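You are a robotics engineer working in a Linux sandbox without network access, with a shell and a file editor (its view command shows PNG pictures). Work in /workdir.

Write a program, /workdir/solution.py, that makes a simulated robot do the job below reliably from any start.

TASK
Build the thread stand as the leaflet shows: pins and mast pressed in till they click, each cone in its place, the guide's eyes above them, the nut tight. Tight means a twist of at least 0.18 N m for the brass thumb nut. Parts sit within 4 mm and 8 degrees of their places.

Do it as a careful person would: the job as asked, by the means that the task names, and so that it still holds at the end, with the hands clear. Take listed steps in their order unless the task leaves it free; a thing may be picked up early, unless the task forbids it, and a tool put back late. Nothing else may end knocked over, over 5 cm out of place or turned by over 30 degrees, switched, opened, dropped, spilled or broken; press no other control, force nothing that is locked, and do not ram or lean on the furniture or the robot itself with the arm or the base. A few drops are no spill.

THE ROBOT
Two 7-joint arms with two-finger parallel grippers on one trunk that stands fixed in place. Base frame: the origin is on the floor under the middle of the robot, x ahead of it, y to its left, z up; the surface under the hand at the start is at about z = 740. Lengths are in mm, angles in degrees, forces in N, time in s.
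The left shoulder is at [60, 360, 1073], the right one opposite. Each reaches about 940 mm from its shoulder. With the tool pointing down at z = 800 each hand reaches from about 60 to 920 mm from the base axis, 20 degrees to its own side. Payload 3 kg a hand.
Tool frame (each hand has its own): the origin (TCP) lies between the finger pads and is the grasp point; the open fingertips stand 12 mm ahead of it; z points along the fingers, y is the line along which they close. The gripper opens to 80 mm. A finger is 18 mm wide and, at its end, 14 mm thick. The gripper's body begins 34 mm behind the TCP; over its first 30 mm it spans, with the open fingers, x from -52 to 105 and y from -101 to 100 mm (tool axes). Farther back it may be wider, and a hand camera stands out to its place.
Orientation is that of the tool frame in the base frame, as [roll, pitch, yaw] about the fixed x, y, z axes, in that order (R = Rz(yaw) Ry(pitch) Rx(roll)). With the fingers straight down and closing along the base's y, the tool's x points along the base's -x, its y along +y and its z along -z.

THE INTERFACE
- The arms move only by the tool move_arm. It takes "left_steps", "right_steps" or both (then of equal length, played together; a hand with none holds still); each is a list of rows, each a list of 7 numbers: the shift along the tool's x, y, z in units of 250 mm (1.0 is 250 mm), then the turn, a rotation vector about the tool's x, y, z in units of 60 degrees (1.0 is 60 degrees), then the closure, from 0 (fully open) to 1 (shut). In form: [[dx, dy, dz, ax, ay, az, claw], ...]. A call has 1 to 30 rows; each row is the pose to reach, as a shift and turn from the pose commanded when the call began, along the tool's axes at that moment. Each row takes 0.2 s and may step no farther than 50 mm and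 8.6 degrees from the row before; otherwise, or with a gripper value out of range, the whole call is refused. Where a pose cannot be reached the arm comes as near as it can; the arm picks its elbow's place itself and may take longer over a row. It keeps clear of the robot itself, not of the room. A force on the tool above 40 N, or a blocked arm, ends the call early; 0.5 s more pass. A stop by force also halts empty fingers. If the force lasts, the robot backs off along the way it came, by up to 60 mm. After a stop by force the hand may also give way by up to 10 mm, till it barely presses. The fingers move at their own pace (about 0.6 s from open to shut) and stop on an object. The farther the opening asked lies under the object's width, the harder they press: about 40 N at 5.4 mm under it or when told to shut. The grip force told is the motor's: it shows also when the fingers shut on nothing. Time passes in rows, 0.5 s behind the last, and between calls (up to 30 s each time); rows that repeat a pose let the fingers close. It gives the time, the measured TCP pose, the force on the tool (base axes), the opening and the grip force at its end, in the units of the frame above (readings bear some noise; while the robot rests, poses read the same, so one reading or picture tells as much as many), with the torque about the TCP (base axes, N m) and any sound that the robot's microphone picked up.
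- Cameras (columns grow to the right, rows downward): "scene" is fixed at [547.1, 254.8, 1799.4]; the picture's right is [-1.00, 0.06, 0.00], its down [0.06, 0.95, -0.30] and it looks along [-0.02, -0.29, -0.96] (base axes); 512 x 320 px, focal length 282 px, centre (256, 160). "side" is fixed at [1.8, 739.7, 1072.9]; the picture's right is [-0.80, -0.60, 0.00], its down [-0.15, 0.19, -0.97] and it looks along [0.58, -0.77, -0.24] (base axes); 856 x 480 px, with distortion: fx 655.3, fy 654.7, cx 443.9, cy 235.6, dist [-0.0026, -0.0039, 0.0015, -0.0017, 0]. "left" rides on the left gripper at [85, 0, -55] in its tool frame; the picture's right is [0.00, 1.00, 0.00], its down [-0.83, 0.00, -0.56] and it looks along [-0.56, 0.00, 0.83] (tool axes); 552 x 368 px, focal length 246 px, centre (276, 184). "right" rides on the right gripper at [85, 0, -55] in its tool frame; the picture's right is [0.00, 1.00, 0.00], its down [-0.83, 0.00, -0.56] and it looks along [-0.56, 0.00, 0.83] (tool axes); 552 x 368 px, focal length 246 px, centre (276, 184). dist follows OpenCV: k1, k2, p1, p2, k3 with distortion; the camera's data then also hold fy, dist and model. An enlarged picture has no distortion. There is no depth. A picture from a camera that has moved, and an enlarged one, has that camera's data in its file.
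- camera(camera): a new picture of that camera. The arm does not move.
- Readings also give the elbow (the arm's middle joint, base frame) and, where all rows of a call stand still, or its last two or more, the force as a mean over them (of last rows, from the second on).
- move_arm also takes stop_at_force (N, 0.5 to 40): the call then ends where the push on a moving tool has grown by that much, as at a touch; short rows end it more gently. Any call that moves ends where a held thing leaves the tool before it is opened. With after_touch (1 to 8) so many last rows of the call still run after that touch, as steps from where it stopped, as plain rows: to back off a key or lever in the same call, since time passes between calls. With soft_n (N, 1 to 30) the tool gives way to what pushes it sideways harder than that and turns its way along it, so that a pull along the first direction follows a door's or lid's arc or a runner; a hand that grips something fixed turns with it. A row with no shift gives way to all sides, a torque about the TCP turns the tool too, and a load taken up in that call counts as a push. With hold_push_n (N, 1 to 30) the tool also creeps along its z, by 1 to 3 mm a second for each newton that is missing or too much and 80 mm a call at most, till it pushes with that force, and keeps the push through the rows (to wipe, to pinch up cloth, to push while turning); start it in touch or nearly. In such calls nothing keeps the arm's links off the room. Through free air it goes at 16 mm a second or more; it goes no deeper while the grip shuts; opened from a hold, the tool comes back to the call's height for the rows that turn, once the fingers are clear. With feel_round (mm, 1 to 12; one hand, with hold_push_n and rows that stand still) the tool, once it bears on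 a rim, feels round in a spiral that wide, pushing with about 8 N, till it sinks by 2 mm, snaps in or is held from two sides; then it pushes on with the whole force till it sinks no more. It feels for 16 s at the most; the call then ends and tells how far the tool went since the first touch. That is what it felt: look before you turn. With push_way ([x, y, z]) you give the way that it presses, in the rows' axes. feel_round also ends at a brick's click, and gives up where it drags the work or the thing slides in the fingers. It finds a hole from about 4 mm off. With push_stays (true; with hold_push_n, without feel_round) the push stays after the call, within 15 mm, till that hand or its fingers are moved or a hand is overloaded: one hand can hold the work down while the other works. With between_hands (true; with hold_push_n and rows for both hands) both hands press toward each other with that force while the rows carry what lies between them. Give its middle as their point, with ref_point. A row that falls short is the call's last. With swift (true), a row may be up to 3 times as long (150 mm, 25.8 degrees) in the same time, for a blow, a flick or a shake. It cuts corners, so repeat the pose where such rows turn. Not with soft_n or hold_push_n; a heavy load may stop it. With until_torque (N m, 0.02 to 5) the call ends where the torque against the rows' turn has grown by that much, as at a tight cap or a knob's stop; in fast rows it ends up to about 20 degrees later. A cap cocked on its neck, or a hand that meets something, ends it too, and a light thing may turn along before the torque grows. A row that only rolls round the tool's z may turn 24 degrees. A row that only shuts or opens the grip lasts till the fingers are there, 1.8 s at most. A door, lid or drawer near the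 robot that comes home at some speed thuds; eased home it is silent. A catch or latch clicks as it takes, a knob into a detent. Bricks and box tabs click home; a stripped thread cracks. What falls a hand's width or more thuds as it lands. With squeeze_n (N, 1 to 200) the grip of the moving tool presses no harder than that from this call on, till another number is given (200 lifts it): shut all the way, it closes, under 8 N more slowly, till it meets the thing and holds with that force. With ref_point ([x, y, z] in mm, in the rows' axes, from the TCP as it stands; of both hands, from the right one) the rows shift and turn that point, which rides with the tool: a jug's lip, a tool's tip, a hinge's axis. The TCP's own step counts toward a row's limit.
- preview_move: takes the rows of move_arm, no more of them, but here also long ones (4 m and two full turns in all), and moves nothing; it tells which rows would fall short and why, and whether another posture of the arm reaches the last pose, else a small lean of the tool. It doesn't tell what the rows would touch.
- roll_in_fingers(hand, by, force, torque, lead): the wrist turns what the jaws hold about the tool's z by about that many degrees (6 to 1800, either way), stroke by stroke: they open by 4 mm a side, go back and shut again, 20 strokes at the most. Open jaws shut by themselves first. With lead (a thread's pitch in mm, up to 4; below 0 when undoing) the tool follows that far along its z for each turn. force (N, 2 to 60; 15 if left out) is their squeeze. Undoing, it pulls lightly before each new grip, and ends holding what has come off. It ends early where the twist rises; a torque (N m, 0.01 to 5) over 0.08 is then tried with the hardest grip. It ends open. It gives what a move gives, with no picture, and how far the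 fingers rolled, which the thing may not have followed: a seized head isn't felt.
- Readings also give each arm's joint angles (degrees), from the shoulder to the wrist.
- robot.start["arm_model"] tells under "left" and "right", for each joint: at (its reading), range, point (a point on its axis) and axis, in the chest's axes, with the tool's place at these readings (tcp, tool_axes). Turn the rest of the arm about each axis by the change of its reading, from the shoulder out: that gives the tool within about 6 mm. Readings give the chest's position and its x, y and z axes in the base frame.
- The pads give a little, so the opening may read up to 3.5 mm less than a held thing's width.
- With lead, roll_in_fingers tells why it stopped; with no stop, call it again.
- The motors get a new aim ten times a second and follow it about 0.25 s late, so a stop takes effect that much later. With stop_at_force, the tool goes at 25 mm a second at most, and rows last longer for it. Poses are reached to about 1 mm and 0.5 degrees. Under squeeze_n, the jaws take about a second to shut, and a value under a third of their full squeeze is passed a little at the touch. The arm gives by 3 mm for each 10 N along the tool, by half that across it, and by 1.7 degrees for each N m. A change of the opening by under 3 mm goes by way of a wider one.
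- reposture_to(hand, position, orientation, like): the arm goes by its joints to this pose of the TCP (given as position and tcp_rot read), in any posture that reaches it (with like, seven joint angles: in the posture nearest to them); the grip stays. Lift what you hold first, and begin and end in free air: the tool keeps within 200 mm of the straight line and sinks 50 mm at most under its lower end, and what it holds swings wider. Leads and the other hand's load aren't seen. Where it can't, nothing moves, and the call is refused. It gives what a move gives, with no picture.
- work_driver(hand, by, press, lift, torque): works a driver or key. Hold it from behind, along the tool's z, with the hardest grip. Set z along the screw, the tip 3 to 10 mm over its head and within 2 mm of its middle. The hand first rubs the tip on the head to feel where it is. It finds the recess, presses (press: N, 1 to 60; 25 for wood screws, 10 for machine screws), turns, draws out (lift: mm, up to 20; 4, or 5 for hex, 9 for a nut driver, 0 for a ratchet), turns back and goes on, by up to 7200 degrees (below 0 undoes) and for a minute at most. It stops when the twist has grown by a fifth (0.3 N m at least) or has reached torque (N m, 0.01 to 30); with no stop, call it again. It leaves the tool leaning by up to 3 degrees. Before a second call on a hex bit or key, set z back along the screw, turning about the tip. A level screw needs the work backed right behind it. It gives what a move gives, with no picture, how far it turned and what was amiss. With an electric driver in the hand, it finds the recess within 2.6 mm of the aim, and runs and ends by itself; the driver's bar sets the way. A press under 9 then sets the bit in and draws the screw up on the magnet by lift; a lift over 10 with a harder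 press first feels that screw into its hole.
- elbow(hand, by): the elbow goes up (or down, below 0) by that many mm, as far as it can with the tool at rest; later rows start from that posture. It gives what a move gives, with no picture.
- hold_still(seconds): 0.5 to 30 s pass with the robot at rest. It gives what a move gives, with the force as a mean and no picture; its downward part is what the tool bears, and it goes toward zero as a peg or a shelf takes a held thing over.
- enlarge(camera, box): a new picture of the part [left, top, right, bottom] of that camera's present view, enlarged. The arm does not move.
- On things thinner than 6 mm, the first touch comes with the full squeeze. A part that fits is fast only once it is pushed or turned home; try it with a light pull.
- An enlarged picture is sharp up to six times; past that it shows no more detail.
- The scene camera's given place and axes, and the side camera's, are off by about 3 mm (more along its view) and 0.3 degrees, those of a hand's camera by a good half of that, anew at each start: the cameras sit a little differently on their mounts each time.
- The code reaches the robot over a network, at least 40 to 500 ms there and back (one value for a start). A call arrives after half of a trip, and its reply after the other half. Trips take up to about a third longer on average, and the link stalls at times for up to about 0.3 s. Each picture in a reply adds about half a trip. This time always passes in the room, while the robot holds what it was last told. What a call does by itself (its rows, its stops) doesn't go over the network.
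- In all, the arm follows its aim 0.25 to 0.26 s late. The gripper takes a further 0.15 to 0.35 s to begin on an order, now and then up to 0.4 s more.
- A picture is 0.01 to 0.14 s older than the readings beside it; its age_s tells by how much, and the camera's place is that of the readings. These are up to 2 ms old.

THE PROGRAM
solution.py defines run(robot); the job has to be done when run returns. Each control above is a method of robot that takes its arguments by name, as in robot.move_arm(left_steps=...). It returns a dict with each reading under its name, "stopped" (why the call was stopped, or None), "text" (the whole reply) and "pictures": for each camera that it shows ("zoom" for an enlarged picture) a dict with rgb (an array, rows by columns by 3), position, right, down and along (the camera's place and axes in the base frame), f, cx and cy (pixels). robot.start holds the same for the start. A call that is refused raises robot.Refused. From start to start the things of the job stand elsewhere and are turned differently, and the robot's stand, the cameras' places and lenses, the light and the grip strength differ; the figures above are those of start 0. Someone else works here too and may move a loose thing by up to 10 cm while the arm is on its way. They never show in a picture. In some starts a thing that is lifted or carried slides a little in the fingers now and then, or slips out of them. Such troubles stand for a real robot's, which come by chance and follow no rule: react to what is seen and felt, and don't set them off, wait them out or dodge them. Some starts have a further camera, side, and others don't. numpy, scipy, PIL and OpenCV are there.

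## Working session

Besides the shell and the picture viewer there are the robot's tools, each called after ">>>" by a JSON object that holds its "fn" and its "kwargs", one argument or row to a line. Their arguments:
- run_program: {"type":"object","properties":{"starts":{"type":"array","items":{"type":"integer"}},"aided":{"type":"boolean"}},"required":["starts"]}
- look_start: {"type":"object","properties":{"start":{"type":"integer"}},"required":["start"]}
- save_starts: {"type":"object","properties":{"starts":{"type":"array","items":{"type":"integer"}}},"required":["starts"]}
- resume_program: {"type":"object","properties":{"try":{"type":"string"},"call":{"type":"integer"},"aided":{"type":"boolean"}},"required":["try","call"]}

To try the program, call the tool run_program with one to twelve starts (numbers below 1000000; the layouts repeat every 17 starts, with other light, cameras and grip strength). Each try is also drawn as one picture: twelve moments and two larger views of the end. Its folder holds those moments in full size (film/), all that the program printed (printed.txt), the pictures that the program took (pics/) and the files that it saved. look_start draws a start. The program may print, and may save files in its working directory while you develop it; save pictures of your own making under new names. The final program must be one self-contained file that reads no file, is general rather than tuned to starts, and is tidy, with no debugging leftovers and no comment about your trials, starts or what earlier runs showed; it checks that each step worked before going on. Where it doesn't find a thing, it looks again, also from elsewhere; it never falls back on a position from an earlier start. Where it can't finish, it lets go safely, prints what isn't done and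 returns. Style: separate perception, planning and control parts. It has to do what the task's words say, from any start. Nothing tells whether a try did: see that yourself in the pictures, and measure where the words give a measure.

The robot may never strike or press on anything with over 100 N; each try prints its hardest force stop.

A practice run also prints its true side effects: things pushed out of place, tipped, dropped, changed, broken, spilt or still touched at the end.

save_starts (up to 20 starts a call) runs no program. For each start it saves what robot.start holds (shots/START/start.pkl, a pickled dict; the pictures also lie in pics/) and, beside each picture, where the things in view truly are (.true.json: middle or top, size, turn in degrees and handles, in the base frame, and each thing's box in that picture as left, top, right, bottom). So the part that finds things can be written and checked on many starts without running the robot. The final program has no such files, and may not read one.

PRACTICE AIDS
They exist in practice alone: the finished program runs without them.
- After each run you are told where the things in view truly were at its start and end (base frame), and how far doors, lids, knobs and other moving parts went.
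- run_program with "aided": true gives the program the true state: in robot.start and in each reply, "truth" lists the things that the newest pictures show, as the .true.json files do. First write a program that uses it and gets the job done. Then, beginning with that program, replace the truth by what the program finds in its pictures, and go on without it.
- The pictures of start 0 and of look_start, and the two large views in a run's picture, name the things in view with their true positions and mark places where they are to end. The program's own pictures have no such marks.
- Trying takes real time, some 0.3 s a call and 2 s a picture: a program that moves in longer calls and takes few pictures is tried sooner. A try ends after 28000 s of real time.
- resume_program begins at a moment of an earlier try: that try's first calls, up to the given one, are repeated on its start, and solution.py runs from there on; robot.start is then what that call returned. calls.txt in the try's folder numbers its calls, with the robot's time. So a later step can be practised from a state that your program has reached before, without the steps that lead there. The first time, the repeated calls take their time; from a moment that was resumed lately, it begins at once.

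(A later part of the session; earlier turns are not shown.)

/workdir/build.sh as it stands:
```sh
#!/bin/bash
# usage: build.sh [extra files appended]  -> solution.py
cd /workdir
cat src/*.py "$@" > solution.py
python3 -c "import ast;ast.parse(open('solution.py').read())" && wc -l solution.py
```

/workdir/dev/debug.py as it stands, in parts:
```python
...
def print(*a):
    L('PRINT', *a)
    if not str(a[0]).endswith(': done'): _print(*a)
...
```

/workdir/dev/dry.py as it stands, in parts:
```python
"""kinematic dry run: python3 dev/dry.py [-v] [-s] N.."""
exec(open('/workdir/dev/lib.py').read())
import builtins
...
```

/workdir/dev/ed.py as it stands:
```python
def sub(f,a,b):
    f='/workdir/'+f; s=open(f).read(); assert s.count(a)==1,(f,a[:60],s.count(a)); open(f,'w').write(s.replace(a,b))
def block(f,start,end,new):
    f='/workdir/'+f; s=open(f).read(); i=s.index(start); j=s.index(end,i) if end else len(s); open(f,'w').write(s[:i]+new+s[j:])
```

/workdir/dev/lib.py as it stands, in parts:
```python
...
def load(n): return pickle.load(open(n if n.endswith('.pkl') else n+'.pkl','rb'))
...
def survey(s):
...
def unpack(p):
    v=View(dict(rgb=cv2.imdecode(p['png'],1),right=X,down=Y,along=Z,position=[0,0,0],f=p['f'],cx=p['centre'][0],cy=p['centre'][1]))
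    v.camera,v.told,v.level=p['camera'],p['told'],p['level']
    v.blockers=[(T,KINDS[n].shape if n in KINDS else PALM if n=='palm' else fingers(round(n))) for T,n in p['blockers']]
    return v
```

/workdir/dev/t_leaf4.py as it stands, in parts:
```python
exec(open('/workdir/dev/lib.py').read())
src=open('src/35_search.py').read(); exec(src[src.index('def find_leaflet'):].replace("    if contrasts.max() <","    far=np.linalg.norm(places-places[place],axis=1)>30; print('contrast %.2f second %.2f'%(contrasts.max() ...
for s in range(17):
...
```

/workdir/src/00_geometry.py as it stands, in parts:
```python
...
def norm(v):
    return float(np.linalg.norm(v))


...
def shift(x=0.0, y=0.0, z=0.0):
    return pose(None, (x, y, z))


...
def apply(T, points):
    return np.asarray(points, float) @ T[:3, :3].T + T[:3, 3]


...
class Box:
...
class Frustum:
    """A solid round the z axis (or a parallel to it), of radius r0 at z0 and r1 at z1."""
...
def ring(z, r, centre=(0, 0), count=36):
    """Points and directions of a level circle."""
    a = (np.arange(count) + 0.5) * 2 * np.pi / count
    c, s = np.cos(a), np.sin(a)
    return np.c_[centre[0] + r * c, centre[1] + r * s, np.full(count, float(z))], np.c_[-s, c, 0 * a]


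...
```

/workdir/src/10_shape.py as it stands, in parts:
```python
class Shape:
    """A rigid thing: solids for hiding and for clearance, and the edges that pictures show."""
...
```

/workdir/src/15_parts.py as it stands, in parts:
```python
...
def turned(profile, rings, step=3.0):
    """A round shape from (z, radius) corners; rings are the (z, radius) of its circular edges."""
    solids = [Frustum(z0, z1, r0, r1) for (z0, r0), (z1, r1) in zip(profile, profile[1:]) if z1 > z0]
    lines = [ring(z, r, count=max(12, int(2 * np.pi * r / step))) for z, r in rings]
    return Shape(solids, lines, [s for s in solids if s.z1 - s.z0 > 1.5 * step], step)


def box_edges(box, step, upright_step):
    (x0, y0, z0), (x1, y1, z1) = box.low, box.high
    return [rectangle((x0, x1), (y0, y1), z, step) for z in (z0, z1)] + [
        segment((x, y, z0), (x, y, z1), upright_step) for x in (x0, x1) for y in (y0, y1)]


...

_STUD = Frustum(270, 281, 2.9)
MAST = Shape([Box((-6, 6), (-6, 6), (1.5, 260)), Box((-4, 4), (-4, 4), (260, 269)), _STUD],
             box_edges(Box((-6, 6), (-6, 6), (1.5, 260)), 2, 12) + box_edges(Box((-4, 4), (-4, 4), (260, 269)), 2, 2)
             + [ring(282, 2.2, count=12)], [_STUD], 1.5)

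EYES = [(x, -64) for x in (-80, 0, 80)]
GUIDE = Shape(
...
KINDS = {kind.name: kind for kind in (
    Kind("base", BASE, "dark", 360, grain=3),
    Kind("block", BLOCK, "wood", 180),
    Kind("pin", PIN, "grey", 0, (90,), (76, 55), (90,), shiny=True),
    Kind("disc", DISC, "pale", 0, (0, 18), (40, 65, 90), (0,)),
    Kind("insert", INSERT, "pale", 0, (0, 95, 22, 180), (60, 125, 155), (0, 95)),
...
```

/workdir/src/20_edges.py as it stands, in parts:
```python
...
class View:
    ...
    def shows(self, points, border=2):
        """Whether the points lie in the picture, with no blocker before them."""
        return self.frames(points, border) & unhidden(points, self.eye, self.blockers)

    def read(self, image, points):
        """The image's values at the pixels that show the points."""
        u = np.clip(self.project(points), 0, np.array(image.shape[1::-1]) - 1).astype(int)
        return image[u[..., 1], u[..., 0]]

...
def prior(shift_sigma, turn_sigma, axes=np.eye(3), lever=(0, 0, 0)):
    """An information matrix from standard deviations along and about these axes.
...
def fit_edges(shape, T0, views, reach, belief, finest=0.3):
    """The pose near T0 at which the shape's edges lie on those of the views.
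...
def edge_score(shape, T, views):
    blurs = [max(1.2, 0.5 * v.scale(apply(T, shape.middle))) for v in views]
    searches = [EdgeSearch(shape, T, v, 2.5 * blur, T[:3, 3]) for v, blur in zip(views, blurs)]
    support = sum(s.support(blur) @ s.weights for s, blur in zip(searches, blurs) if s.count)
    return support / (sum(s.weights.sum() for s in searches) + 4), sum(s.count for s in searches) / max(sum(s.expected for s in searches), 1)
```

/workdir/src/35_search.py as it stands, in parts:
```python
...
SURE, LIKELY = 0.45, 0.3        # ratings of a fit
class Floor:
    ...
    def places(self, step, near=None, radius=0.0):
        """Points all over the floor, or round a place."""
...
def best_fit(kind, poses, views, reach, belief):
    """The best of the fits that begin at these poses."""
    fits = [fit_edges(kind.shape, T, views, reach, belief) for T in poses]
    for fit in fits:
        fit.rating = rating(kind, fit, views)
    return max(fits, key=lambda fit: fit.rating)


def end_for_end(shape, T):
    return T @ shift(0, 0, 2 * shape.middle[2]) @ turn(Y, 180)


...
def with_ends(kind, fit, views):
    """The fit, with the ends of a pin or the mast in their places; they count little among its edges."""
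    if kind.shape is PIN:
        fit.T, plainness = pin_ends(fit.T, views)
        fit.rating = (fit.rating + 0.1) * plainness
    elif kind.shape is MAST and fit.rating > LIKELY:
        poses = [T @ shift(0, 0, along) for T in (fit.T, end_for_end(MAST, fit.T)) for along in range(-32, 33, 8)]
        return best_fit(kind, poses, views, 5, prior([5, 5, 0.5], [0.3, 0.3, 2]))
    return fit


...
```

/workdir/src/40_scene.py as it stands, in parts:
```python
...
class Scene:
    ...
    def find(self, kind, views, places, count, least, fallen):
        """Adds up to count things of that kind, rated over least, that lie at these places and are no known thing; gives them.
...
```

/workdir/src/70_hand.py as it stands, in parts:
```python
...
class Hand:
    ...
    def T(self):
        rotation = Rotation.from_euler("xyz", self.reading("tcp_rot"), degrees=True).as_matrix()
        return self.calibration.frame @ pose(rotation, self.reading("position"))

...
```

```bash
cd /workdir; export OMP_NUM_THREADS=1 OPENBLAS_NUM_THREADS=1; cat > /tmp/mf.py <<'E'
exec(open('/workdir/dev/lib.py').read())
def test(tag,V,floor,truth,pic=False):
    kind=KINDS['mast']; sc=Scene(floor.mat)
    th=sc.find(kind,V,floor.places(8.0),1,LIKELY,False)[0]
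    o=[o for o in truth if 'mast' in o['name']][0]
    V=[v for v in V if v.shows(apply(th.T,MAST.core),-10).any()]
    out=[]; fits=[]
    for A in (th.T,end_for_end(MAST,th.T)):
        f=best_fit(kind,[A@shift(0,0,a) for a in range(-32,33,8)],V,5,prior([5,5,.5],[.3,.3,2])); fits.append(f)
        out.append(f"{'ok  ' if f.T[1,2]<0 else 'FLIP'} r{f.rating:.2f} e{norm(apply(f.T,MAST.middle)-o['centre']):.0f} ends {[sum(v.shows(apply(f.T,[[0,0,z]]),5)[0] for v in V) for z in (0,275)]}")
    print(tag,len(V),f'{th.rating:.2f}',out,flush=True)
    pickle.dump(dict(views=[dict(png=cv2.imencode('.png', v.rgb)[1], camera=v.camera, told=v.told, f=v.f, centre=v.centre, level=v.level, blockers=[]) for v in V],T=[f.T for f in fits],centre=o['centre']),open(f'/tmp/mast_{tag}.pkl','wb'))
for s in sys.argv[1:]:
    V,floor,truth,d=survey(int(s)); test(s,V,floor,truth)
E
python3 /tmp/mf.py 0 1 2 3 4 5 6 7 8 > /tmp/m1 2>&1 & python3 /tmp/mf.py 9 10 11 12 13 14 15 16 > /tmp/m2 2>&1; wait; cat /tmp/m1 /tmp/m2; grep -E "^16 " /tmp/s1; grep -a "FOUND mast" runs/02[27]_*/log.txt
```

```text
0 4 0.59 ['ok   r0.58 e1 ends [np.int64(2), np.int64(2)]', 'FLIP r0.50 e22 ends [np.int64(3), np.int64(2)]']
1 4 0.71 ['ok   r0.71 e1 ends [np.int64(2), np.int64(2)]', 'FLIP r0.60 e21 ends [np.int64(2), np.int64(2)]']
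2 4 0.59 ['ok   r0.59 e1 ends [np.int64(2), np.int64(3)]', 'FLIP r0.50 e21 ends [np.int64(3), np.int64(2)]']
3 3 0.70 ['ok   r0.70 e0 ends [np.int64(1), np.int64(3)]', 'FLIP r0.64 e21 ends [np.int64(3), np.int64(1)]']
4 3 0.61 ['ok   r0.61 e1 ends [np.int64(1), np.int64(3)]', 'FLIP r0.59 e22 ends [np.int64(3), np.int64(1)]']
5 5 0.65 ['ok   r0.65 e1 ends [np.int64(2), np.int64(3)]', 'FLIP r0.56 e22 ends [np.int64(3), np.int64(2)]']
6 3 0.57 ['FLIP r0.57 e21 ends [np.int64(3), np.int64(1)]', 'ok   r0.57 e0 ends [np.int64(1), np.int64(3)]']
7 4 0.64 ['ok   r0.64 e0 ends [np.int64(2), np.int64(2)]', 'FLIP r0.54 e21 ends [np.int64(3), np.int64(2)]']
8 3 0.68 ['ok   r0.68 e2 ends [np.int64(2), np.int64(2)]', 'FLIP r0.62 e23 ends [np.int64(2), np.int64(1)]']
9 5 0.66 ['ok   r0.66 e1 ends [np.int64(2), np.int64(3)]', 'FLIP r0.57 e12 ends [np.int64(3), np.int64(2)]']
10 4 0.75 ['ok   r0.75 e1 ends [np.int64(1), np.int64(4)]', 'FLIP r0.74 e22 ends [np.int64(4), np.int64(1)]']
11 3 0.68 ['ok   r0.68 e1 ends [np.int64(1), np.int64(3)]', 'FLIP r0.65 e22 ends [np.int64(3), np.int64(1)]']
12 3 0.68 ['ok   r0.68 e1 ends [np.int64(1), np.int64(3)]', 'FLIP r0.65 e21 ends [np.int64(3), np.int64(1)]']
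13 3 0.70 ['ok   r0.70 e1 ends [np.int64(1), np.int64(2)]', 'FLIP r0.62 e21 ends [np.int64(2), np.int64(1)]']
14 4 0.67 ['ok   r0.68 e1 ends [np.int64(1), np.int64(3)]', 'FLIP r0.66 e21 ends [np.int64(4), np.int64(1)]']
15 4 0.64 ['ok   r0.64 e1 ends [np.int64(2), np.int64(3)]', 'FLIP r0.53 e21 ends [np.int64(3), np.int64(2)]']
16 4 0.68 ['ok   r0.68 e1 ends [np.int64(1), np.int64(3)]', 'FLIP r0.64 e22 ends [np.int64(3), np.int64(1)]']
16 12 103+1s 289/289MB leaf 1.00 h-97 | base 0.67 | bloc 0.69 | red  0.71 | yell 0.70 | blue 0.64 | mast 0.68 | guid 0.70 | disc 0.84,0.83,0.66 | inse 0.74,0.73,0.58 | nut 0.72 | pin 0.68,0.38 E551 T90 MISSING 4600
runs/022_start35/log.txt:FOUND mast 0.64 [377.25 245.41 768.67] tilt 90 head 177.2 ERR [-0.8  1.4 -0.3] tilt 90
runs/022_start36/log.txt:FOUND mast 0.66 [327.16 194.25 768.87] tilt 90 head -142.5 ERR [-0.8  0.2 -0.1] tilt 90
runs/022_start39/log.txt:FOUND mast 0.66 [378.36 194.69 768.49] tilt 90 head 131.8 ERR [ 0.4  0.7 -0.5] tilt 90
runs/022_start44/log.txt:FOUND mast 0.64 [477.17 294.61 769.23] tilt 90 head -133.3 ERR [-0.8  0.6  0.2] tilt 90
runs/027_start34/log.txt:FOUND mast 0.62 [378.18 144.93 768.49] tilt 90 head 139.7 ERR [ 0.2  0.9 -0.5] tilt 90
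runs/027_start37/log.txt:FOUND mast 0.63 [378.32 295.22 768.21] tilt 90 head 112.7 ERR [ 0.3  1.2 -0.8] tilt 90
runs/027_start38/log.txt:FOUND mast 0.67 [328.2  294.41 768.7 ] tilt 90 head -93.1 ERR [ 0.2  0.4 -0.3] tilt 90
runs/027_start40/log.txt:FOUND mast 0.70 [378.11 294.26 768.95] tilt 90 head -116.3 ERR [ 0.1  0.3 -0. ] tilt 90
```

```bash
cd /workdir; export OMP_NUM_THREADS=1 OPENBLAS_NUM_THREADS=1; cat > /tmp/mg.py <<'E'
exec(open('/workdir/dev/lib.py').read())
TEN=Box((-4, 4), (-4, 4), (260, 269))
A=Shape(MAST.solids, box_edges(TEN,2,2)[1:]+[ring(282,2.2,count=12)],[_STUD],1.5)
B=turned([(270,2.9),(281,2.9)],[(282,2.2)],1.5)
ims=[]
for s in range(17):
    d=load(f'/tmp/mast_{s}'); V=[unpack(p) for p in d['views']]; out=[]
    Ts=sorted(d['T'],key=lambda T:T[1,2])
    for T in Ts:
        out.append(' '.join(f"{edge_score(S,T,V)[0]:.2f}/{fit_edges(S,T,V,3,prior([2,2,.5],1)).score:.2f}" for S in (A,B)))
    print(s,' | '.join(out))
E
python3 /tmp/mg.py; cat src/10_shape.py
```

```text
0 0.40/0.42 0.26/0.31 | 0.07/0.15 0.00/0.02
1 0.52/0.54 0.51/0.52 | 0.08/0.12 0.00/0.20
2 0.43/0.43 0.34/0.33 | 0.02/0.06 0.00/0.01
3 0.58/0.59 0.53/0.52 | 0.10/0.17 0.14/0.26
4 0.47/0.47 0.39/0.42 | 0.12/0.17 0.18/0.27
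5 0.50/0.50 0.47/0.46 | 0.05/0.09 0.00/0.01
6 0.41/0.41 0.22/0.23 | 0.12/0.18 0.19/0.27
7 0.43/0.43 0.32/0.33 | 0.05/0.06 0.02/0.03
8 0.50/0.52 0.46/0.48 | 0.03/0.17 0.00/0.27
9 0.53/0.52 0.40/0.40 | 0.29/0.35 0.12/0.16
10 0.57/0.58 0.39/0.39 | 0.00/0.01 0.00/0.00
11 0.55/0.55 0.51/0.51 | 0.10/0.17 0.15/0.26
12 0.55/0.54 0.53/0.52 | 0.12/0.17 0.18/0.26
13 0.52/0.52 0.42/0.42 | 0.02/0.16 0.01/0.26
14 0.53/0.54 0.43/0.42 | 0.13/0.18 0.19/0.26
15 0.51/0.52 0.48/0.50 | 0.03/0.08 0.00/0.01
16 0.57/0.56 0.50/0.49 | 0.14/0.19 0.18/0.26


class Shape:
    """A rigid thing: solids for hiding and for clearance, and the edges that pictures show."""

    def __init__(self, solids, lines=(), mantles=(), step=3.0):
        self.solids, self.mantles, self.step = list(solids), list(mantles), step
        self.lines = joined(lines) if len(lines) else (np.zeros((0, 3)), np.zeros((0, 3)))
        rough = self.surface(8.0)
        self.middle = (rough.min(0) + rough.max(0)) / 2
        self.radius = float(np.linalg.norm(rough - self.middle, axis=1).max())

    @cached_property
    def points(self):
        return self.surface(max(4.0, self.radius / 25))

    @cached_property
    def corners(self):
        """Few points, which include the outermost."""
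        return np.vstack([s.surface(1e3 if isinstance(s, Box) else 12.0) for s in self.solids])

    @cached_property
    def core(self):
        """A few points that lie well inside, the innermost first."""
        points = np.random.default_rng(0).uniform(self.points.min(0), self.points.max(0), (2000, 3))
        points = points[self.distance(points) < -2][:30]
        return points[np.argsort(np.linalg.norm(points - self.middle, axis=1))]

    def surface(self, step):
        points = np.vstack([s.surface(step) for s in self.solids])
        return points[self.distance(points) > -0.5]

    def distance(self, points):
        return np.min([s.distance(points) for s in self.solids], 0)

    def hides(self, points, eye, skin=0.3):
        return np.any([s.blocks(points, eye - points, skin) for s in self.solids], 0)

    def edges(self, eye):
        """Points and directions of the edges that are seen from the eye."""
        points, ways = joined([self.lines] + [m.outline(eye, self.step) for m in self.mantles])
        seen = ~self.hides(points, eye)
        return points[seen], ways[seen]
```

```bash
cd /workdir; export OMP_NUM_THREADS=1 OPENBLAS_NUM_THREADS=1; cat > /tmp/e.py <<'E'
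exec(open('/workdir/dev/ed.py').read())
f='src/15_parts.py'
block(f,'_STUD = Frustum','EYES = [','''_BAR, _TENON, _STUD = Box((-6, 6), (-6, 6), (1.5, 260)), Box((-4, 4), (-4, 4), (260, 269)), Frustum(270, 281, 2.9)
_HEAD_EDGES = box_edges(_TENON, 2, 2) + [ring(282, 2.2, count=12)]
MAST = Shape([_BAR, _TENON, _STUD], box_edges(_BAR, 2, 12) + _HEAD_EDGES, [_STUD], 1.5)
MAST_HEAD = Shape(MAST.solids, _HEAD_EDGES[1:], [_STUD], 1.5)

''')
f='src/35_search.py'
sub(f,'''        poses = [T @ shift(0, 0, along) for T in (fit.T, end_for_end(MAST, fit.T)) for along in range(-32, 33, 8)]
        return best_fit(kind, poses, views, 5, prior([5, 5, 0.5], [0.3, 0.3, 2]))
''','''        fits = [best_fit(kind, [T @ shift(0, 0, along) for along in range(-32, 33, 8)], views, 5, prior([5, 5, 0.5], [0.3, 0.3, 2]))
                for T in (fit.T, end_for_end(MAST, fit.T))]
        return max(fits, key=lambda fit: fit.rating + edge_score(MAST_HEAD, fit.T, views)[0])
''')
E
python3 /tmp/e.py; sed -n '/_BAR, _TENON/,/^GUIDE/p' src/15_parts.py; python3 dev/t_scene.py 6 4 > /tmp/s1 2>&1 & python3 dev/t_scene.py 16 3 > /tmp/s2 2>&1; wait; cat /tmp/s1 /tmp/s2; cat dev/dry.py
```

```text
_BAR, _TENON, _STUD = Box((-6, 6), (-6, 6), (1.5, 260)), Box((-4, 4), (-4, 4), (260, 269)), Frustum(270, 281, 2.9)
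_HEAD_EDGES = box_edges(_TENON, 2, 2) + [ring(282, 2.2, count=12)]
MAST = Shape([_BAR, _TENON, _STUD], box_edges(_BAR, 2, 12) + _HEAD_EDGES, [_STUD], 1.5)
MAST_HEAD = Shape(MAST.solids, _HEAD_EDGES[1:], [_STUD], 1.5)

EYES = [(x, -64) for x in (-80, 0, 80)]
GUIDE = Shape(
6 12 62+1s 230/230MB leaf 1.00 h-95 | base 0.61 | bloc 0.68 | red  0.72 | yell 0.69 | blue 0.69 | mast 0.57 | guid 0.73 | disc 0.69,0.65,0.61 | inse 0.72,0.70,0.61 | nut 0.71 | pin 0.69,1.00,1.00 4590
4 12 57+0s 274/274MB leaf 1.00 h-91 | base 0.65 | bloc 0.79 | red  0.71 | yell 0.67 | blue 0.65 | mast 0.61 | guid 0.72 | disc 0.80,0.68,0.52 T4 | inse 0.57,0.55,0.52 | nut 0.61 | pin 0.67,1.00,1.00 4452
16 12 65+1s 232/232MB leaf 1.00 h-97 | base 0.67 | bloc 0.69 | red  0.71 | yell 0.70 | blue 0.64 | mast 0.68 | guid 0.70 | disc 0.84,0.83,0.66 | inse 0.74,0.73,0.58 | nut 0.72 | pin 0.68,1.00,1.00 4600
3 12 59+0s 275/275MB leaf 1.00 h-92 | base 0.67 | bloc 0.70 | red  0.70 | yell 0.69 | blue 0.68 | mast 0.70 | guid 0.78 | disc 0.87,0.84,0.63 | inse 0.79,0.77,0.72 | nut 0.72 | pin 0.75,1.00,1.00 4606
"""kinematic dry run: python3 dev/dry.py [-v] [-s] N.."""
exec(open('/workdir/dev/lib.py').read())
import builtins
VERB='-v' in sys.argv; SURVEY='-s' in sys.argv
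class Fake:
    class Refused(Exception): pass
    def __init__(s,n):
        s.start=load(f'/workdir/shots/{n}/start'); st=s.start; ch=pose(np.array(st['chest axes']).T,st['chest position'])
        s.arm={h:Arm(st['arm_model'][h],ch) for h in ('left','right')}; s.q={h:s.arm[h].rest.copy() for h in s.arm}; s.op={h:80. for h in s.arm}; s.t=0; s.calls=0; s.pics=0; s.worst=0; s.ey=999; s.rep=0
    def T(s,h): return s.arm[h].forward(s.q[h][None])[0][0]
    def reply(s,**k):
        s.calls+=1; r=dict(stopped=None,text='',time=s.t)
        for h in s.arm:
            T=s.T(h); r.update({h+'_position':T[:3,3],h+'_tcp_rot':Rotation.from_matrix(T[:3,:3]).as_euler('xyz',degrees=True),h+'_joint angles':s.q[h],h+'_opening':s.op[h],h+'_force':[0,0,0],h+'_moment':[0,0,0]})
        r.update(k); return r
    def move_arm(s,**k):
        for h in s.arm:
            rows=k.get(h+'_steps')
            if not rows: continue
            T0=s.T(h); P=[T0@pose(Rotation.from_rotvec(np.array(r[3:6])*60,degrees=True).as_matrix(),np.array(r[:3])*250) for r in rows]
            for A,B in zip([T0]+P,P):
                d,a=gap(A,B); assert d<50 and a<8.6 and len(P)<=30,(d,a,len(P))
            Q=s.arm[h].follow(s.q[h],P+P[-1:],False); s.q[h]=Q[-1]; s.ey=min(s.ey,s.arm[h].balls(Q)[0][...,1].min()-68-JOB.scene.floor.mat[1,3]+650); s.t+=.2*len(P)+1
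            B,RR=s.arm[h].balls(Q); W=B[...,1]-RR-JOB.scene.floor.mat[1,3]+650
            if W.min()<25:
                i,b=np.unravel_index(W.argmin(),W.shape); i=min(i,len(P)-1); f=sys._getframe(3)
                say(f'   wall {W.min():.0f} {h} ball {b} row {i}/{len(P)}',T0[:3,3].round(),P[i][:3,3].round(),P[-1][:3,3].round(),'q',Q[i].round(),f.f_code.co_name,f.f_back.f_code.co_name,f.f_back.f_back.f_back.f_code.co_name)
            st=s.arm[h].strain(Q[:-1],np.array(P)).max()
            if st>1.6:
                S=s.arm[h].strain(Q[:-1],np.array(P)); i=S.argmax(); f=sys._getframe(3)
                say(f'   strain {st:.1f} {h} row {i}/{len(P)} last {S[-1]:.1f}',P[i][:3,3].round(),'q',Q[i].round(),f.f_code.co_name,f.f_back.f_code.co_name,f.f_back.f_back.f_code.co_name)
            c=rows[-1][6]; s.op[h]=80*(1-c) if c<.99 else JOB.handling.plan.grasp.width
            if VERB: say(f'  c{s.calls}',h[0],len(P),P[-1][:3,3],'q',s.q[h].round(0))
        return s.reply(heard='snap',stopped='torque' if 'until_torque' in k else None)
    def enlarge(s,camera,box):
        s.t+=.5; s.pics+=1; C=s.T(camera)@CAMERA; k=552/(box[2]-box[0])
        return s.reply(pictures={'zoom':dict(rgb=np.zeros((368,552,3),np.uint8),position=C[:3,3],right=C[:3,0],down=C[:3,1],along=C[:3,2],f=246*k,cx=(276-box[0])*k,cy=(184-box[1])*k)})
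    def reposture_to(s,hand,like,position,orientation):
        A=s.arm[hand]; T0=s.T(hand); T=pose(Rotation.from_euler('xyz',orientation,degrees=True).as_matrix(),position); q=A.approach(np.array([like]),T[None],8,False)[0]
        e=gap(A.forward((q+s.q[hand])[None]/2)[0][0],between(T0,T,.5)); park=gap(T,T0)[0]<6 and abs(T[2,3]-1120)<2
        if not park: s.worst=max(s.worst,e[0])
        if e[0]>15: say('   hop stray',np.round(e),hand,T[:3,3].round(),s.q[hand].round(),q.round())
        s.q[hand]=q; s.rep+=1; s.t+=1.5; return s.reply()
    def roll_in_fingers(s,**k): return s.reply(stopped='the twist at the wrist rose to the torque asked for')
    def hold_still(s,**k): return s.reply()
def say(*a): builtins.print(*a,flush=True)
def print(*a):
    if not str(a[0]).endswith('done'): say('  PRINT',*a)
NOTE=[]
def measure(estimates,views,scene):
    who=sys._getframe(1).f_code.co_name[-4:-3]
    for e in estimates:
        E=[EdgeSearch(e.thing.shape,e.T,v.behind(scene.blockers(but=[e.thing])),2,e.T[:3,3]) for v in views]; c=apply(e.T,e.thing.shape.middle)
        sep=angle_between(views[0].eye-c,views[1].eye-c) if len(views)>1 else 0
        NOTE.append(f"{who}{'/'.join(str(x.count) for x in E)}"+(f'@{sep:.0f}' if who=='l' and e is estimates[0] else ''))
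        e.rating=.7; e.seen=.5
    return estimates
def _begin(self):
    mat,things,cl=load(f'/workdir/data/scene{N}'); crew=self.crew; crew.set_scene(mat)
    for hand in crew.hands: hand.move(at_height(hand.T,max(hand.T[2,3],1080)))
    for hand in crew.hands: crew.overview(hand)
    if SURVEY: self.take_stock=lambda *a,**k:None; self.search_everywhere(); raise SystemError
    crew.scene.things=[Thing(KINDS[n],T,1,n=='base') for n,T in things]; crew.scene.clutter=cl; crew.scene.move_base(crew.scene.base.T)
Finder.begin=_begin
_init=Job.__init__
def _i(self,r):
    global JOB; _init(self,r); JOB=self
Job.__init__=_i
_adv=Job.advance
def _a(self,step,failed):
    NOTE.clear(); t0=time.time(); r=self.crew.body.robot; t1,c1=r.t,r.calls
    try: _adv(self,step,failed)
    finally:
        h=self.handling; p=h and h.plan
        if '-q' not in sys.argv or sys.exc_info()[0]: say(f' {step.title}:',p and f'{p.hand.name[0]}{p.cost:.1f} p{p.grasp.pitch} s{p.slide}'+(' detour' if type(h) is Handling else ''),' '.join(NOTE),f'{r.t-t1:.0f}s cpu{time.time()-t0:.0f}')
Job.advance=_a
_travel=Crew.travel
def _tr(self,hand,goal,**k):
    try:
        q0,T0=hand.joints,hand.T; _travel(self,hand,goal,**k); q,st=hand.arm.solve([goal]); s1=hand.arm.strain(hand.joints[None],goal[None])[0]
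        if s1>1.05:
            say('   ended strained',round(s1,2),hand.name,'from',q0.round(),'at',hand.joints.round(),'solve',q[0].round(),st[0].round(2))
            pickle.dump(dict(N=N,hand=hand.name,q=q0,T=T0,goal=goal,points=self.room_for(hand).points,mat=self.scene.floor.mat,op=hand.opening,load=hand.load and (hand.load.thing.kind.name,hand.load.held)),open(f'/tmp/fail{N}.pkl','wb'))
        return
    except Trouble as e:
        if not hasattr(e,'told'):
            e.told=1; o=self.other(hand); room=self.room_for(hand); free=self.room_for(hand,False)
            say('  FAIL',hand.name,k,hand.T[:3,3],hand.T[:3,2],'q',hand.joints.round(),'->',goal[:3,3],goal[:3,2],'q',hand.arm.solve([goal])[0][0].round(),'other',o.T[:3,3],'load',bool(hand.load),'op',hand.opening,hand.asked_opening)
            op=hand.opening if hand.load else max(hand.opening,hand.asked_opening)
            for nm,R in (('all',room),('free',free)):
                say('    ',nm,'route',round(route(hand.arm,hand.joints,hand.T,goal,R,op,hand.load).clearance,1),'hand',R.to_hand([hand.T,raised(hand.T,40),raised(hand.T,80),raised(goal,80),raised(goal,40),goal],op).round(),'arm',R.to_arm(hand.arm,np.array([hand.joints,hand.arm.solve([goal])[0][0]])).round())
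            pickle.dump(dict(N=N,hand=hand.name,q=hand.joints,T=hand.T,goal=goal,points=room.points,mat=self.scene.floor.mat,op=op,load=hand.load and (hand.load.thing.kind.name,hand.load.held)),open(f'/tmp/fail{N}.pkl','wb'))
        raise
Crew.travel=_tr
def _rec(self,trouble): raise SystemError
Finder.review=lambda *a,**k:None
Job.recover=_rec
for N in [int(a) for a in sys.argv[1:] if a[0]!='-']:
    r=Fake(N); say('== layout',N)
    try: run(r)
    except SystemError: pass
    say(f'   t {r.t:.0f} calls {r.calls} pics {r.pics} repostures {r.rep} stray {r.worst:.1f} wall {r.ey:.0f}')
```

```bash
cd /workdir; export OMP_NUM_THREADS=1 OPENBLAS_NUM_THREADS=1; ./build.sh; python3 dev/dry.py -q 7 > /tmp/d1 2>&1 & python3 dev/dry.py -q 12 > /tmp/d2 2>&1; wait; cat /tmp/d1 /tmp/d2; ./build.sh dev/debug.py dev/inject.py
```

```text
2624 solution.py
== layout 7
  PRINT The thread stand is built.
   t 754 calls 413 pics 123 repostures 5 stray 6.2 wall 123
== layout 12
  PRINT The thread stand is built.
   t 849 calls 470 pics 124 repostures 28 stray 7.8 wall 56
2759 solution.py
```

>>> {"fn": "run_program", "kwargs": {
  "starts": [41,42,45,46],
  "aided": true
}}

```text
start 41: the program ran to its end; ended at 2508 s after 780 calls; force stops 0; side effects: none; picture: runs/030_start41/film.png
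truly, at the start (base frame, mm): thread stand base middle [573.0, -50.0, 771.0], turned -90.0 degrees; grey cone disc middle [527.0, 251.0, 753.0], turned 150.0 degrees; white cone insert middle [679.0, -347.0, 768.0], turned -44.0 degrees; red thread cone middle [508.0, -310.0, 800.0], turned 64.0 degrees; grey cone disc middle [556.0, 130.0, 753.0], turned -69.0 degrees; white cone insert middle [549.0, -489.0, 759.0], turned -43.0 degrees; yellow thread cone middle [616.0, -267.0, 800.0], turned 75.0 degrees; grey cone disc middle [445.0, 104.0, 753.0], turned -158.0 degrees; white cone insert middle [681.0, -155.0, 768.0], turned -13.0 degrees; blue thread cone middle [682.0, -44.0, 800.0], turned -95.0 degrees; thread guide middle [393.0, -171.0, 754.0], turned 95.0 degrees; steel spool pin middle [648.0, 260.0, 804.0], turned -90.0 degrees; steel spool pin middle [648.0, 220.0, 804.0], turned -90.0 degrees; steel spool pin middle [648.0, 180.0, 804.0], turned -90.0 degrees; square mast middle [378.0, 144.0, 769.0], turned 121.0 degrees; brass thumb nut middle [426.0, -35.0, 756.0], turned -3.0 degrees
truly, at the end (base frame, mm): thread stand base middle [573.0, -50.0, 771.0], turned -90.0 degrees; grey cone disc middle [527.0, 251.0, 753.0], turned 150.0 degrees; white cone insert middle [679.0, -347.0, 768.0], turned -44.0 degrees; red thread cone middle [508.0, -310.0, 800.0], turned 64.0 degrees; grey cone disc middle [551.0, -130.0, 783.0], turned 169.0 degrees; white cone insert middle [549.0, -489.0, 759.0], turned -43.0 degrees; yellow thread cone middle [616.0, -267.0, 800.0], turned 75.0 degrees; grey cone disc middle [445.0, 104.0, 753.0], turned -158.0 degrees; white cone insert middle [551.0, -131.0, 806.0], turned 48.0 degrees; blue thread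 cone middle [551.0, -132.0, 838.0], turned -12.0 degrees; thread guide middle [585.0, -49.0, 1032.0], turned -91.0 degrees; steel spool pin middle [551.0, -131.0, 817.0], turned -134.0 degrees; steel spool pin middle [573.0, 9.0, 817.0], turned -149.0 degrees; steel spool pin middle [574.0, 179.0, 753.0], turned -45.0 degrees; square mast middle [615.0, -49.0, 908.0], turned 180.0 degrees; brass thumb nut middle [615.0, -49.0, 1044.0], turned 6.0 degrees
(practice) let go of the pin; trying again
(practice) let go of the pin; trying again
the pin is not where it was; trying again
the pin is not where it was; trying again
the pin is not where it was; trying again
there is no way to take the pin; trying again
the pin is not where it was; trying again
the pin is not where it was; trying again
the fingers did not get hold of the pin; trying again
the fingers did not get hold of the pin; trying again
SKIPPING: the pin is not where it was
(practice) let go of the blue cone; trying again
the blue cone is not where it was; trying again
(practice) let go of the mast; trying again
there is no way to take the mast; trying again
the mast is not where it was; trying again
(practice) let go of the guide; trying again
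(practice) let go of the nut; trying again
Not done: left pin, middle pin, left disc, middle disc, left insert, middle insert, red cone, yellow cone

start 42: the program ran to its end; ended at 1810 s after 780 calls; force stops 1, the hardest at 40 N; side effects: none; picture: runs/030_start42/film.png
truly, at the start (base frame, mm): thread stand base middle [577.0, 98.0, 771.0], turned -76.0 degrees; grey cone disc middle [489.0, 459.0, 744.0], turned -112.0 degrees; white cone insert middle [676.0, -116.0, 759.0], turned 92.0 degrees; red thread cone middle [706.0, -288.0, 791.0], turned -74.0 degrees; grey cone disc middle [732.0, 322.0, 744.0], turned 163.0 degrees; white cone insert middle [425.0, -265.0, 768.0], turned 105.0 degrees; yellow thread cone middle [355.0, -176.0, 800.0], turned 44.0 degrees; grey cone disc middle [373.0, 409.0, 753.0], turned 81.0 degrees; white cone insert middle [445.0, -372.0, 759.0], turned 9.0 degrees; blue thread cone middle [536.0, -366.0, 791.0], turned 42.0 degrees; thread guide middle [346.0, 55.0, 754.0], turned 38.0 degrees; steel spool pin middle [608.0, 365.0, 804.0], turned -92.0 degrees; steel spool pin middle [607.0, 325.0, 804.0], turned -92.0 degrees; steel spool pin middle [605.0, 285.0, 804.0], turned -92.0 degrees; square mast middle [334.0, 258.0, 769.0], turned 131.0 degrees; brass thumb nut middle [273.0, -205.0, 756.0], turned -62.0 degrees
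truly, at the end (base frame, mm): thread stand base middle [577.0, 98.0, 771.0], turned -76.0 degrees; grey cone disc middle [576.0, 15.0, 783.0], turned 22.0 degrees; white cone insert middle [536.0, 171.0, 806.0], turned 135.0 degrees; red thread cone middle [536.0, 170.0, 838.0], turned -30.0 degrees; grey cone disc middle [537.0, 170.0, 783.0], turned 15.0 degrees; white cone insert middle [576.0, 15.0, 806.0], turned 13.0 degrees; yellow thread cone middle [556.0, 93.0, 838.0], turned -17.0 degrees; grey cone disc middle [556.0, 92.0, 783.0], turned -120.0 degrees; white cone insert middle [556.0, 93.0, 806.0], turned 67.0 degrees; blue thread cone middle [577.0, 16.0, 838.0], turned 88.0 degrees; thread guide middle [588.0, 101.0, 1032.0], turned -77.0 degrees; steel spool pin middle [555.0, 92.0, 817.0], turned 178.0 degrees; steel spool pin middle [576.0, 14.0, 817.0], turned 76.0 degrees; steel spool pin middle [536.0, 170.0, 817.0], turned -165.0 degrees; square mast middle [618.0, 108.0, 908.0], turned -76.0 degrees; brass thumb nut middle [618.0, 108.0, 1044.0], turned -27.0 degrees
(practice) let go of the pin over its seat
the pin slipped out of the fingers; trying again
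(practice) let go of the pin; trying again
the fingers did not get hold of the pin; trying again
(practice) let go of the disc; trying again
(practice) let go of the insert; trying again
the fingers met something at the insert; trying again
(practice) let go of the blue cone; trying again
(practice) let go of the mast; trying again
(practice) let go of the nut; trying again
The thread stand is built.

start 45: the program ran to its end; ended at 1626 s after 697 calls; force stops 0; side effects: none; picture: runs/030_start45/film.png
truly, at the start (base frame, mm): thread stand base middle [504.0, 66.0, 771.0], turned -83.0 degrees; grey cone disc middle [594.0, 523.0, 744.0], turned -22.0 degrees; white cone insert middle [693.0, -200.0, 759.0], turned -30.0 degrees; red thread cone middle [493.0, -300.0, 791.0], turned 167.0 degrees; grey cone disc middle [740.0, 390.0, 744.0], turned 123.0 degrees; white cone insert middle [627.0, 25.0, 768.0], turned -25.0 degrees; yellow thread cone middle [521.0, -121.0, 800.0], turned -11.0 degrees; grey cone disc middle [493.0, 418.0, 753.0], turned -147.0 degrees; white cone insert middle [303.0, -207.0, 768.0], turned 142.0 degrees; blue thread cone middle [592.0, -258.0, 800.0], turned -73.0 degrees; thread guide middle [362.0, 35.0, 754.0], turned -90.0 degrees; steel spool pin middle [598.0, 410.0, 804.0], turned -90.0 degrees; steel spool pin middle [598.0, 370.0, 804.0], turned -90.0 degrees; steel spool pin middle [598.0, 330.0, 804.0], turned -90.0 degrees; square mast middle [328.0, 294.0, 769.0], turned 112.0 degrees; brass thumb nut middle [398.0, -267.0, 752.0], turned 111.0 degrees
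truly, at the end (base frame, mm): thread stand base middle [504.0, 66.0, 771.0], turned -83.0 degrees; grey cone disc middle [492.0, -16.0, 783.0], turned -126.0 degrees; white cone insert middle [483.0, 64.0, 806.0], turned 13.0 degrees; red thread cone middle [473.0, 143.0, 838.0], turned 159.0 degrees; grey cone disc middle [483.0, 64.0, 783.0], turned 50.0 degrees; white cone insert middle [473.0, 143.0, 806.0], turned -6.0 degrees; yellow thread cone middle [483.0, 64.0, 838.0], turned -19.0 degrees; grey cone disc middle [473.0, 143.0, 783.0], turned 127.0 degrees; white cone insert middle [492.0, -17.0, 806.0], turned 47.0 degrees; blue thread cone middle [492.0, -17.0, 838.0], turned -123.0 degrees; thread guide middle [515.0, 70.0, 1032.0], turned -88.0 degrees; steel spool pin middle [492.0, -17.0, 817.0], turned 68.0 degrees; steel spool pin middle [482.0, 64.0, 817.0], turned 66.0 degrees; steel spool pin middle [472.0, 143.0, 817.0], turned -173.0 degrees; square mast middle [546.0, 71.0, 908.0], turned -173.0 degrees; brass thumb nut middle [546.0, 71.0, 1044.0], turned -78.0 degrees
(practice) let go of the pin; trying again
(practice) let go of the pin; trying again
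(practice) let go of the disc; trying again
(practice) let go of the insert; trying again
(practice) let go of the blue cone; trying again
(practice) let go of the mast; trying again
(practice) let go of the guide; trying again
(practice) let go of the nut; trying again
The thread stand is built.

start 46: the program ran to its end; ended at 1840 s after 704 calls; force stops 0; side effects: none; picture: runs/030_start46/film.png
truly, at the start (base frame, mm): thread stand base middle [519.0, 109.0, 771.0], turned -89.0 degrees; grey cone disc middle [447.0, 359.0, 753.0], turned -114.0 degrees; white cone insert middle [661.0, 19.0, 763.0], turned -157.0 degrees; red thread cone middle [529.0, -330.0, 791.0], turned -144.0 degrees; grey cone disc middle [396.0, 476.0, 751.0], turned -101.0 degrees; white cone insert middle [395.0, -304.0, 759.0], turned 125.0 degrees; yellow thread cone middle [714.0, -230.0, 791.0], turned -179.0 degrees; grey cone disc middle [674.0, 453.0, 744.0], turned -36.0 degrees; white cone insert middle [651.0, -285.0, 759.0], turned -102.0 degrees; blue thread cone middle [707.0, 98.0, 775.0], turned -83.0 degrees; thread guide middle [318.0, 34.0, 754.0], turned 153.0 degrees; steel spool pin middle [589.0, 420.0, 804.0], turned -89.0 degrees; steel spool pin middle [590.0, 380.0, 804.0], turned -89.0 degrees; steel spool pin middle [590.0, 340.0, 804.0], turned -89.0 degrees; square mast middle [321.0, 300.0, 769.0], turned 119.0 degrees; brass thumb nut middle [513.0, -134.0, 756.0], turned 153.0 degrees
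truly, at the end (base frame, mm): thread stand base middle [519.0, 109.0, 771.0], turned -89.0 degrees; grey cone disc middle [498.0, 108.0, 783.0], turned -144.0 degrees; white cone insert middle [661.0, 19.0, 763.0], turned -157.0 degrees; red thread cone middle [529.0, -330.0, 791.0], turned -144.0 degrees; grey cone disc middle [396.0, 476.0, 751.0], turned -101.0 degrees; white cone insert middle [498.0, 29.0, 806.0], turned 114.0 degrees; yellow thread cone middle [499.0, 108.0, 838.0], turned -147.0 degrees; grey cone disc middle [499.0, 28.0, 783.0], turned 179.0 degrees; white cone insert middle [498.0, 108.0, 806.0], turned -132.0 degrees; blue thread cone middle [499.0, 28.0, 838.0], turned -74.0 degrees; thread guide middle [531.0, 109.0, 1032.0], turned 91.0 degrees; steel spool pin middle [499.0, 29.0, 817.0], turned -136.0 degrees; steel spool pin middle [553.0, 89.0, 771.0], turned -123.0 degrees; steel spool pin middle [498.0, 108.0, 817.0], turned -160.0 degrees; square mast middle [561.0, 110.0, 908.0], turned 91.0 degrees; brass thumb nut middle [561.0, 110.0, 1044.0], turned 68.0 degrees
the pin slipped out of the fingers; trying again
(practice) let go of the pin over its seat
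the pin is not where it was; trying again
the pin is not where it was; trying again
there is no way to take the pin; trying again
there is no way to take the pin; trying again
there is no way to take the pin; trying again
there is no way to take the pin; trying again
there is no way to take the pin; trying again
there is no way to take the pin; trying again
SKIPPING: there is no way to take the pin
the fingers met something at the disc; trying again
(practice) let go of the disc; trying again
the disc stays above its seat; trying again
(practice) let go of the blue cone; trying again
the blue cone is not where it was; trying again
(practice) let go of the mast; trying again
(practice) let go of the guide; trying again
(practice) let go of the nut; trying again
Not done: left pin, left disc, left insert, red cone
```

```bash
cd /workdir; grep -a -E "PLAN|FOUND|PRINT|STOCK|snap|DROP|part pin" runs/030_start41/log.txt | cut -c1-200 | sed -n '20,90p'
```

```text
PLAN pin [649. 180. 804.] seat left cost 0.15 pitch 0 h 82 op 22 slide 0 out [0. 0. 0.] pick y 150 place z [-0. -0. -1.] 1s
f002 part pin r 0.48 seen 0.74 at [648.64 180.08 753.6 ] d [0.01 0.3  0.  ] [-0.  -0.1 -0. ] sd [0.6 0.8 0.7] tilt 0.0 ERR [ 0.6  0.1 -0.4] tilt 0
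DROP left pin 6 13 [604.04 110.97 884.3 ]
PRINT (practice) let go of the pin; trying again
STOCK 3 (0.45, array([604.03829067, 110.96573573, 749.03042956])) ['pin']
STOCK 15 (0.3,) ['pin']
FOUND pin 0.32 [ 382.12 -164.7   766.41] tilt 90 head -3.9 ERR [-214.9 -267.7  -32.6] tilt 0 422s
PLAN pin [648. 220. 804.] seat left cost 0.15 pitch 0 h 82 op 22 slide 0 out [0. 0. 0.] pick y 150 place z [-0. -0. -1.] 1s
f005 part pin r 0.49 seen 0.74 at [648.88 220.22 753.83] d [0.43 0.36 0.01] [-0.  -0.1 -0. ] sd [0.6 0.7 0.7] tilt 0.1 ERR [ 0.9  0.1 -0.2] tilt 0
DROP middle pin 9 13 [577.44  23.47 882.93]
PRINT (practice) let go of the pin; trying again
STOCK 3 (0.45, array([577.44373532,  23.46714978, 749.03042956])) ['pin']
FOUND pin 0.51 [759.77 -15.85 777.91] tilt 87 head 112.1 ERR [186.8 -24.8 -39.1] tilt 0 73s
PLAN pin [648. 260. 804.] seat left cost 0.01 pitch 0 h 82 op 22 slide 0 out [0. 0. 0.] pick y 105 place z [-0. -0. -1.] 1s
f007 part pin r 0.47 seen 0.74 at [648.61 259.82 754.07] d [ 0.16 -0.07 -0.01] [-0. -0. -0.] sd [0.8 0.5 0.7] tilt 0.1 ERR [ 0.6 -0.2  0.1] tilt 0
  c125 t363 l move 3 {'stop_at_force': 12} [552.2, -130.1, 849.4] F [-2.2, 0.6, 7.0] op 7.4 g26 ey 205  heard: snap
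PRINT right pin: done
PLAN pin [ 382. -165.  766.] seat left cost 2.09 pitch 90 h 82 op 22 slide 0 out [0. 0. 0.] pick y -93 place z [-0. -1.  0.] 2s
f011 part pin r 0.17 seen 1.00 at [ 335.41 -165.63  766.38] d [ 3.26 -2.41 -0.03] [0.  0.  0.9] sd [1.8 1.2 0.7] tilt 90.0 ERR [-165.6  -37.1  -50.6] tilt 1
PRINT the pin is not where it was; trying again
STOCK 3 (0.45, array([ 382.11961543, -164.69598791,  749.03042956])) ['pin']
FOUND pin 0.46 [ 500.48 -139.09  778.27] tilt 72 head -107.6 ERR [-50.5  -9.1 -38.7] tilt 1 40s
PLAN pin [ 500. -139.  778.] seat right cost 1.49 pitch 70 h 86 op 22 slide 0 out [0. 0. 0.] pick y 171 place z [ 0.91 -0.25 -0.34] 1s
f013 part pin r 0.11 seen 0.92 at [507.92 -92.05 763.02] d [0. 0. 0.] [0. 0. 0.] sd [5.  5.  1.1] tilt 72.2 ERR [-50.5  -9.1 -38.7] tilt 1
PRINT the pin is not where it was; trying again
STOCK 3 (0.45, array([ 500.48179351, -139.08696316,  749.03042956])) ['pin']
STOCK 15 (0.3,) ['pin']
FOUND pin 0.30 [ 383.   -165.69  766.4 ] tilt 90 head 176.8 ERR [-168.   -35.7  -50.6] tilt 1 488s
PLAN pin [ 383. -166.  766.] seat left cost 2.11 pitch 90 h 82 op 22 slide 0 out [0. 0. 0.] pick y -92 place z [-0. -1.  0.] 2s
f016 part pin r 0.16 seen 1.00 at [ 333.16 -164.12  766.42] d [ 0.12 -0.18 -0.  ] [ 0.  0. -0.] sd [4.9 4.7 0.7] tilt 90.0 ERR [-167.9  -35.9  -50.6] tilt 1
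PRINT the pin is not where it was; trying again
STOCK 3 (0.45, array([ 383.00346044, -165.69171517,  749.03042956])) ['pin']
STOCK 15 (0.3,) ['pin']
PLAN None  124s
STOCK 3 (0.45, array([759.76779504, -15.84830371, 749.03042956])) ['pin']
STOCK 15 (0.3,) ['pin']
FOUND pin 0.32 [ 382.18 -164.44  766.37] tilt 90 head -3.9 ERR [-168.8  -34.4  -50.6] tilt 1 414s
PRINT there is no way to take the pin; trying again
PLAN pin [ 382. -164.  766.] seat left cost 2.09 pitch 90 h 82 op 22 slide 0 out [0. 0. 0.] pick y -92 place z [-0. -1.  0.] 1s
f021 part pin r 0.16 seen 1.00 at [ 332.23 -162.3   766.36] d [0. 0. 0.] [0. 0. 0.] sd [5.  5.  0.7] tilt 90.0 ERR [-168.8  -34.4  -50.6] tilt 1
PRINT the pin is not where it was; trying again
STOCK 3 (0.45, array([ 382.18451429, -164.43755982,  749.03042956])) ['pin']
FOUND pin 0.47 [ 500.16 -137.8   778.03] tilt 72 head -107.8 ERR [-50.8  -7.8 -39. ] tilt 1 35s
STOCK 15 (0.3,) ['pin']
FOUND pin 0.34 [ 504.42 -137.41  780.48] tilt 90 head 83.6 ERR [-46.6  -7.4 -36.5] tilt 1 406s
PLAN pin [ 504. -137.  780.] seat left cost 1.79 pitch 70 h 86 op 22 slide 0 out [0. 0. 0.] pick y -8 place z [ 0.24 -0.91 -0.34] 1s
f024 part pin r 0.16 seen 1.00 at [ 497.66 -186.94  780.48] d [ 0.09 -0.   -0.  ] [ 0. -0. -0.] sd [4.8 5.  0.7] tilt 90.0 ERR [-46.5  -7.4 -36.5] tilt 1
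PRINT the pin is not where it was; trying again
STOCK 3 (0.45, array([ 504.4211775 , -137.41467575,  749.03042956])) ['pin']
STOCK 15 (0.3,) ['pin']
FOUND pin 0.35 [ 504.61 -137.43  780.45] tilt 90 head 84.5 ERR [-46.4  -7.4 -36.5] tilt 1 383s
PLAN pin [ 505. -137.  780.] seat left cost 1.83 pitch 70 h 86 op 22 slide 0 out [0. 0. 0.] pick y -8 place z [-0.   -0.94 -0.34] 1s
f027 part pin r 0.15 seen 1.00 at [ 497.4  -186.91  780.45] d [0. 0. 0.] [0. 0. 0.] sd [5.  5.  0.7] tilt 90.0 ERR [-46.4  -7.4 -36.5] tilt 1
PRINT the fingers did not get hold of the pin; trying again
STOCK 3 (0.45, array([ 504.61232913, -137.43368357,  749.03042956])) ['pin']
STOCK 15 (0.3,) ['pin']
FOUND pin 0.37 [ 504.59 -136.24  780.42] tilt 90 head 83.4 ERR [-46.4  -6.2 -36.6] tilt 1 357s
PLAN pin [ 505. -136.  780.] seat right cost 2.21 pitch 70 h 86 op 22 slide 0 out [0. 0. 0.] pick y -8 place z [ 0.91 -0.25 -0.34] 1s
f030 part pin r 0.05 seen 0.73 at [ 497.25 -185.7   780.41] d [0. 0. 0.] [0. 0. 0.] sd [5.  5.  0.7] tilt 90.0 ERR [-46.4  -6.2 -36.6] tilt 1
PRINT the fingers did not get hold of the pin; trying again
STOCK 3 (0.45, array([ 504.59494423, -136.24090518,  749.03042956])) ['pin']
STOCK 15 (0.3,) ['pin']
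PLAN pin [ 500. -138.  778.] seat left cost 1.72 pitch -70 h 86 op 22 slide 0 out [0. 0. 0.] pick y -9 place z [-0.47 -0.81 -0.34] 1s
f033 part pin r 0.10 seen 0.92 at [507.61 -90.72 762.95] d [0. 0. 0.] [0. 0. 0.] sd [5.  5.  1.1] tilt 72.4 ERR [-50.8  -7.8 -39. ] tilt 1
PRINT SKIPPING: the pin is not where it was
PLAN disc [556. 130. 753.] seat right cost 1.41 pitch 40 h 16 op 70 slide 0 out [0. 0. 0.] pick y -135 place z [-0.62 -0.17 -0.77] 3s
PRINT right disc: done
PLAN insert [ 681. -155.  768.] seat right cost 1.10 pitch 0 h 25 op 42 slide 24 out [0. 0. 0.] pick y 30 place z [ 0. -0. -1.] 10s
PRINT right insert: done
PLAN blue cone [683. -44. 799.] seat right cost 0.03 pitch 0 h 82 op 57 slide 0 out [0. 0. 0.] pick y 120 place z [ 0. -0. -1.] 5s
DROP blue cone 4 5 [ 604.27 -107.82  921.18]
```

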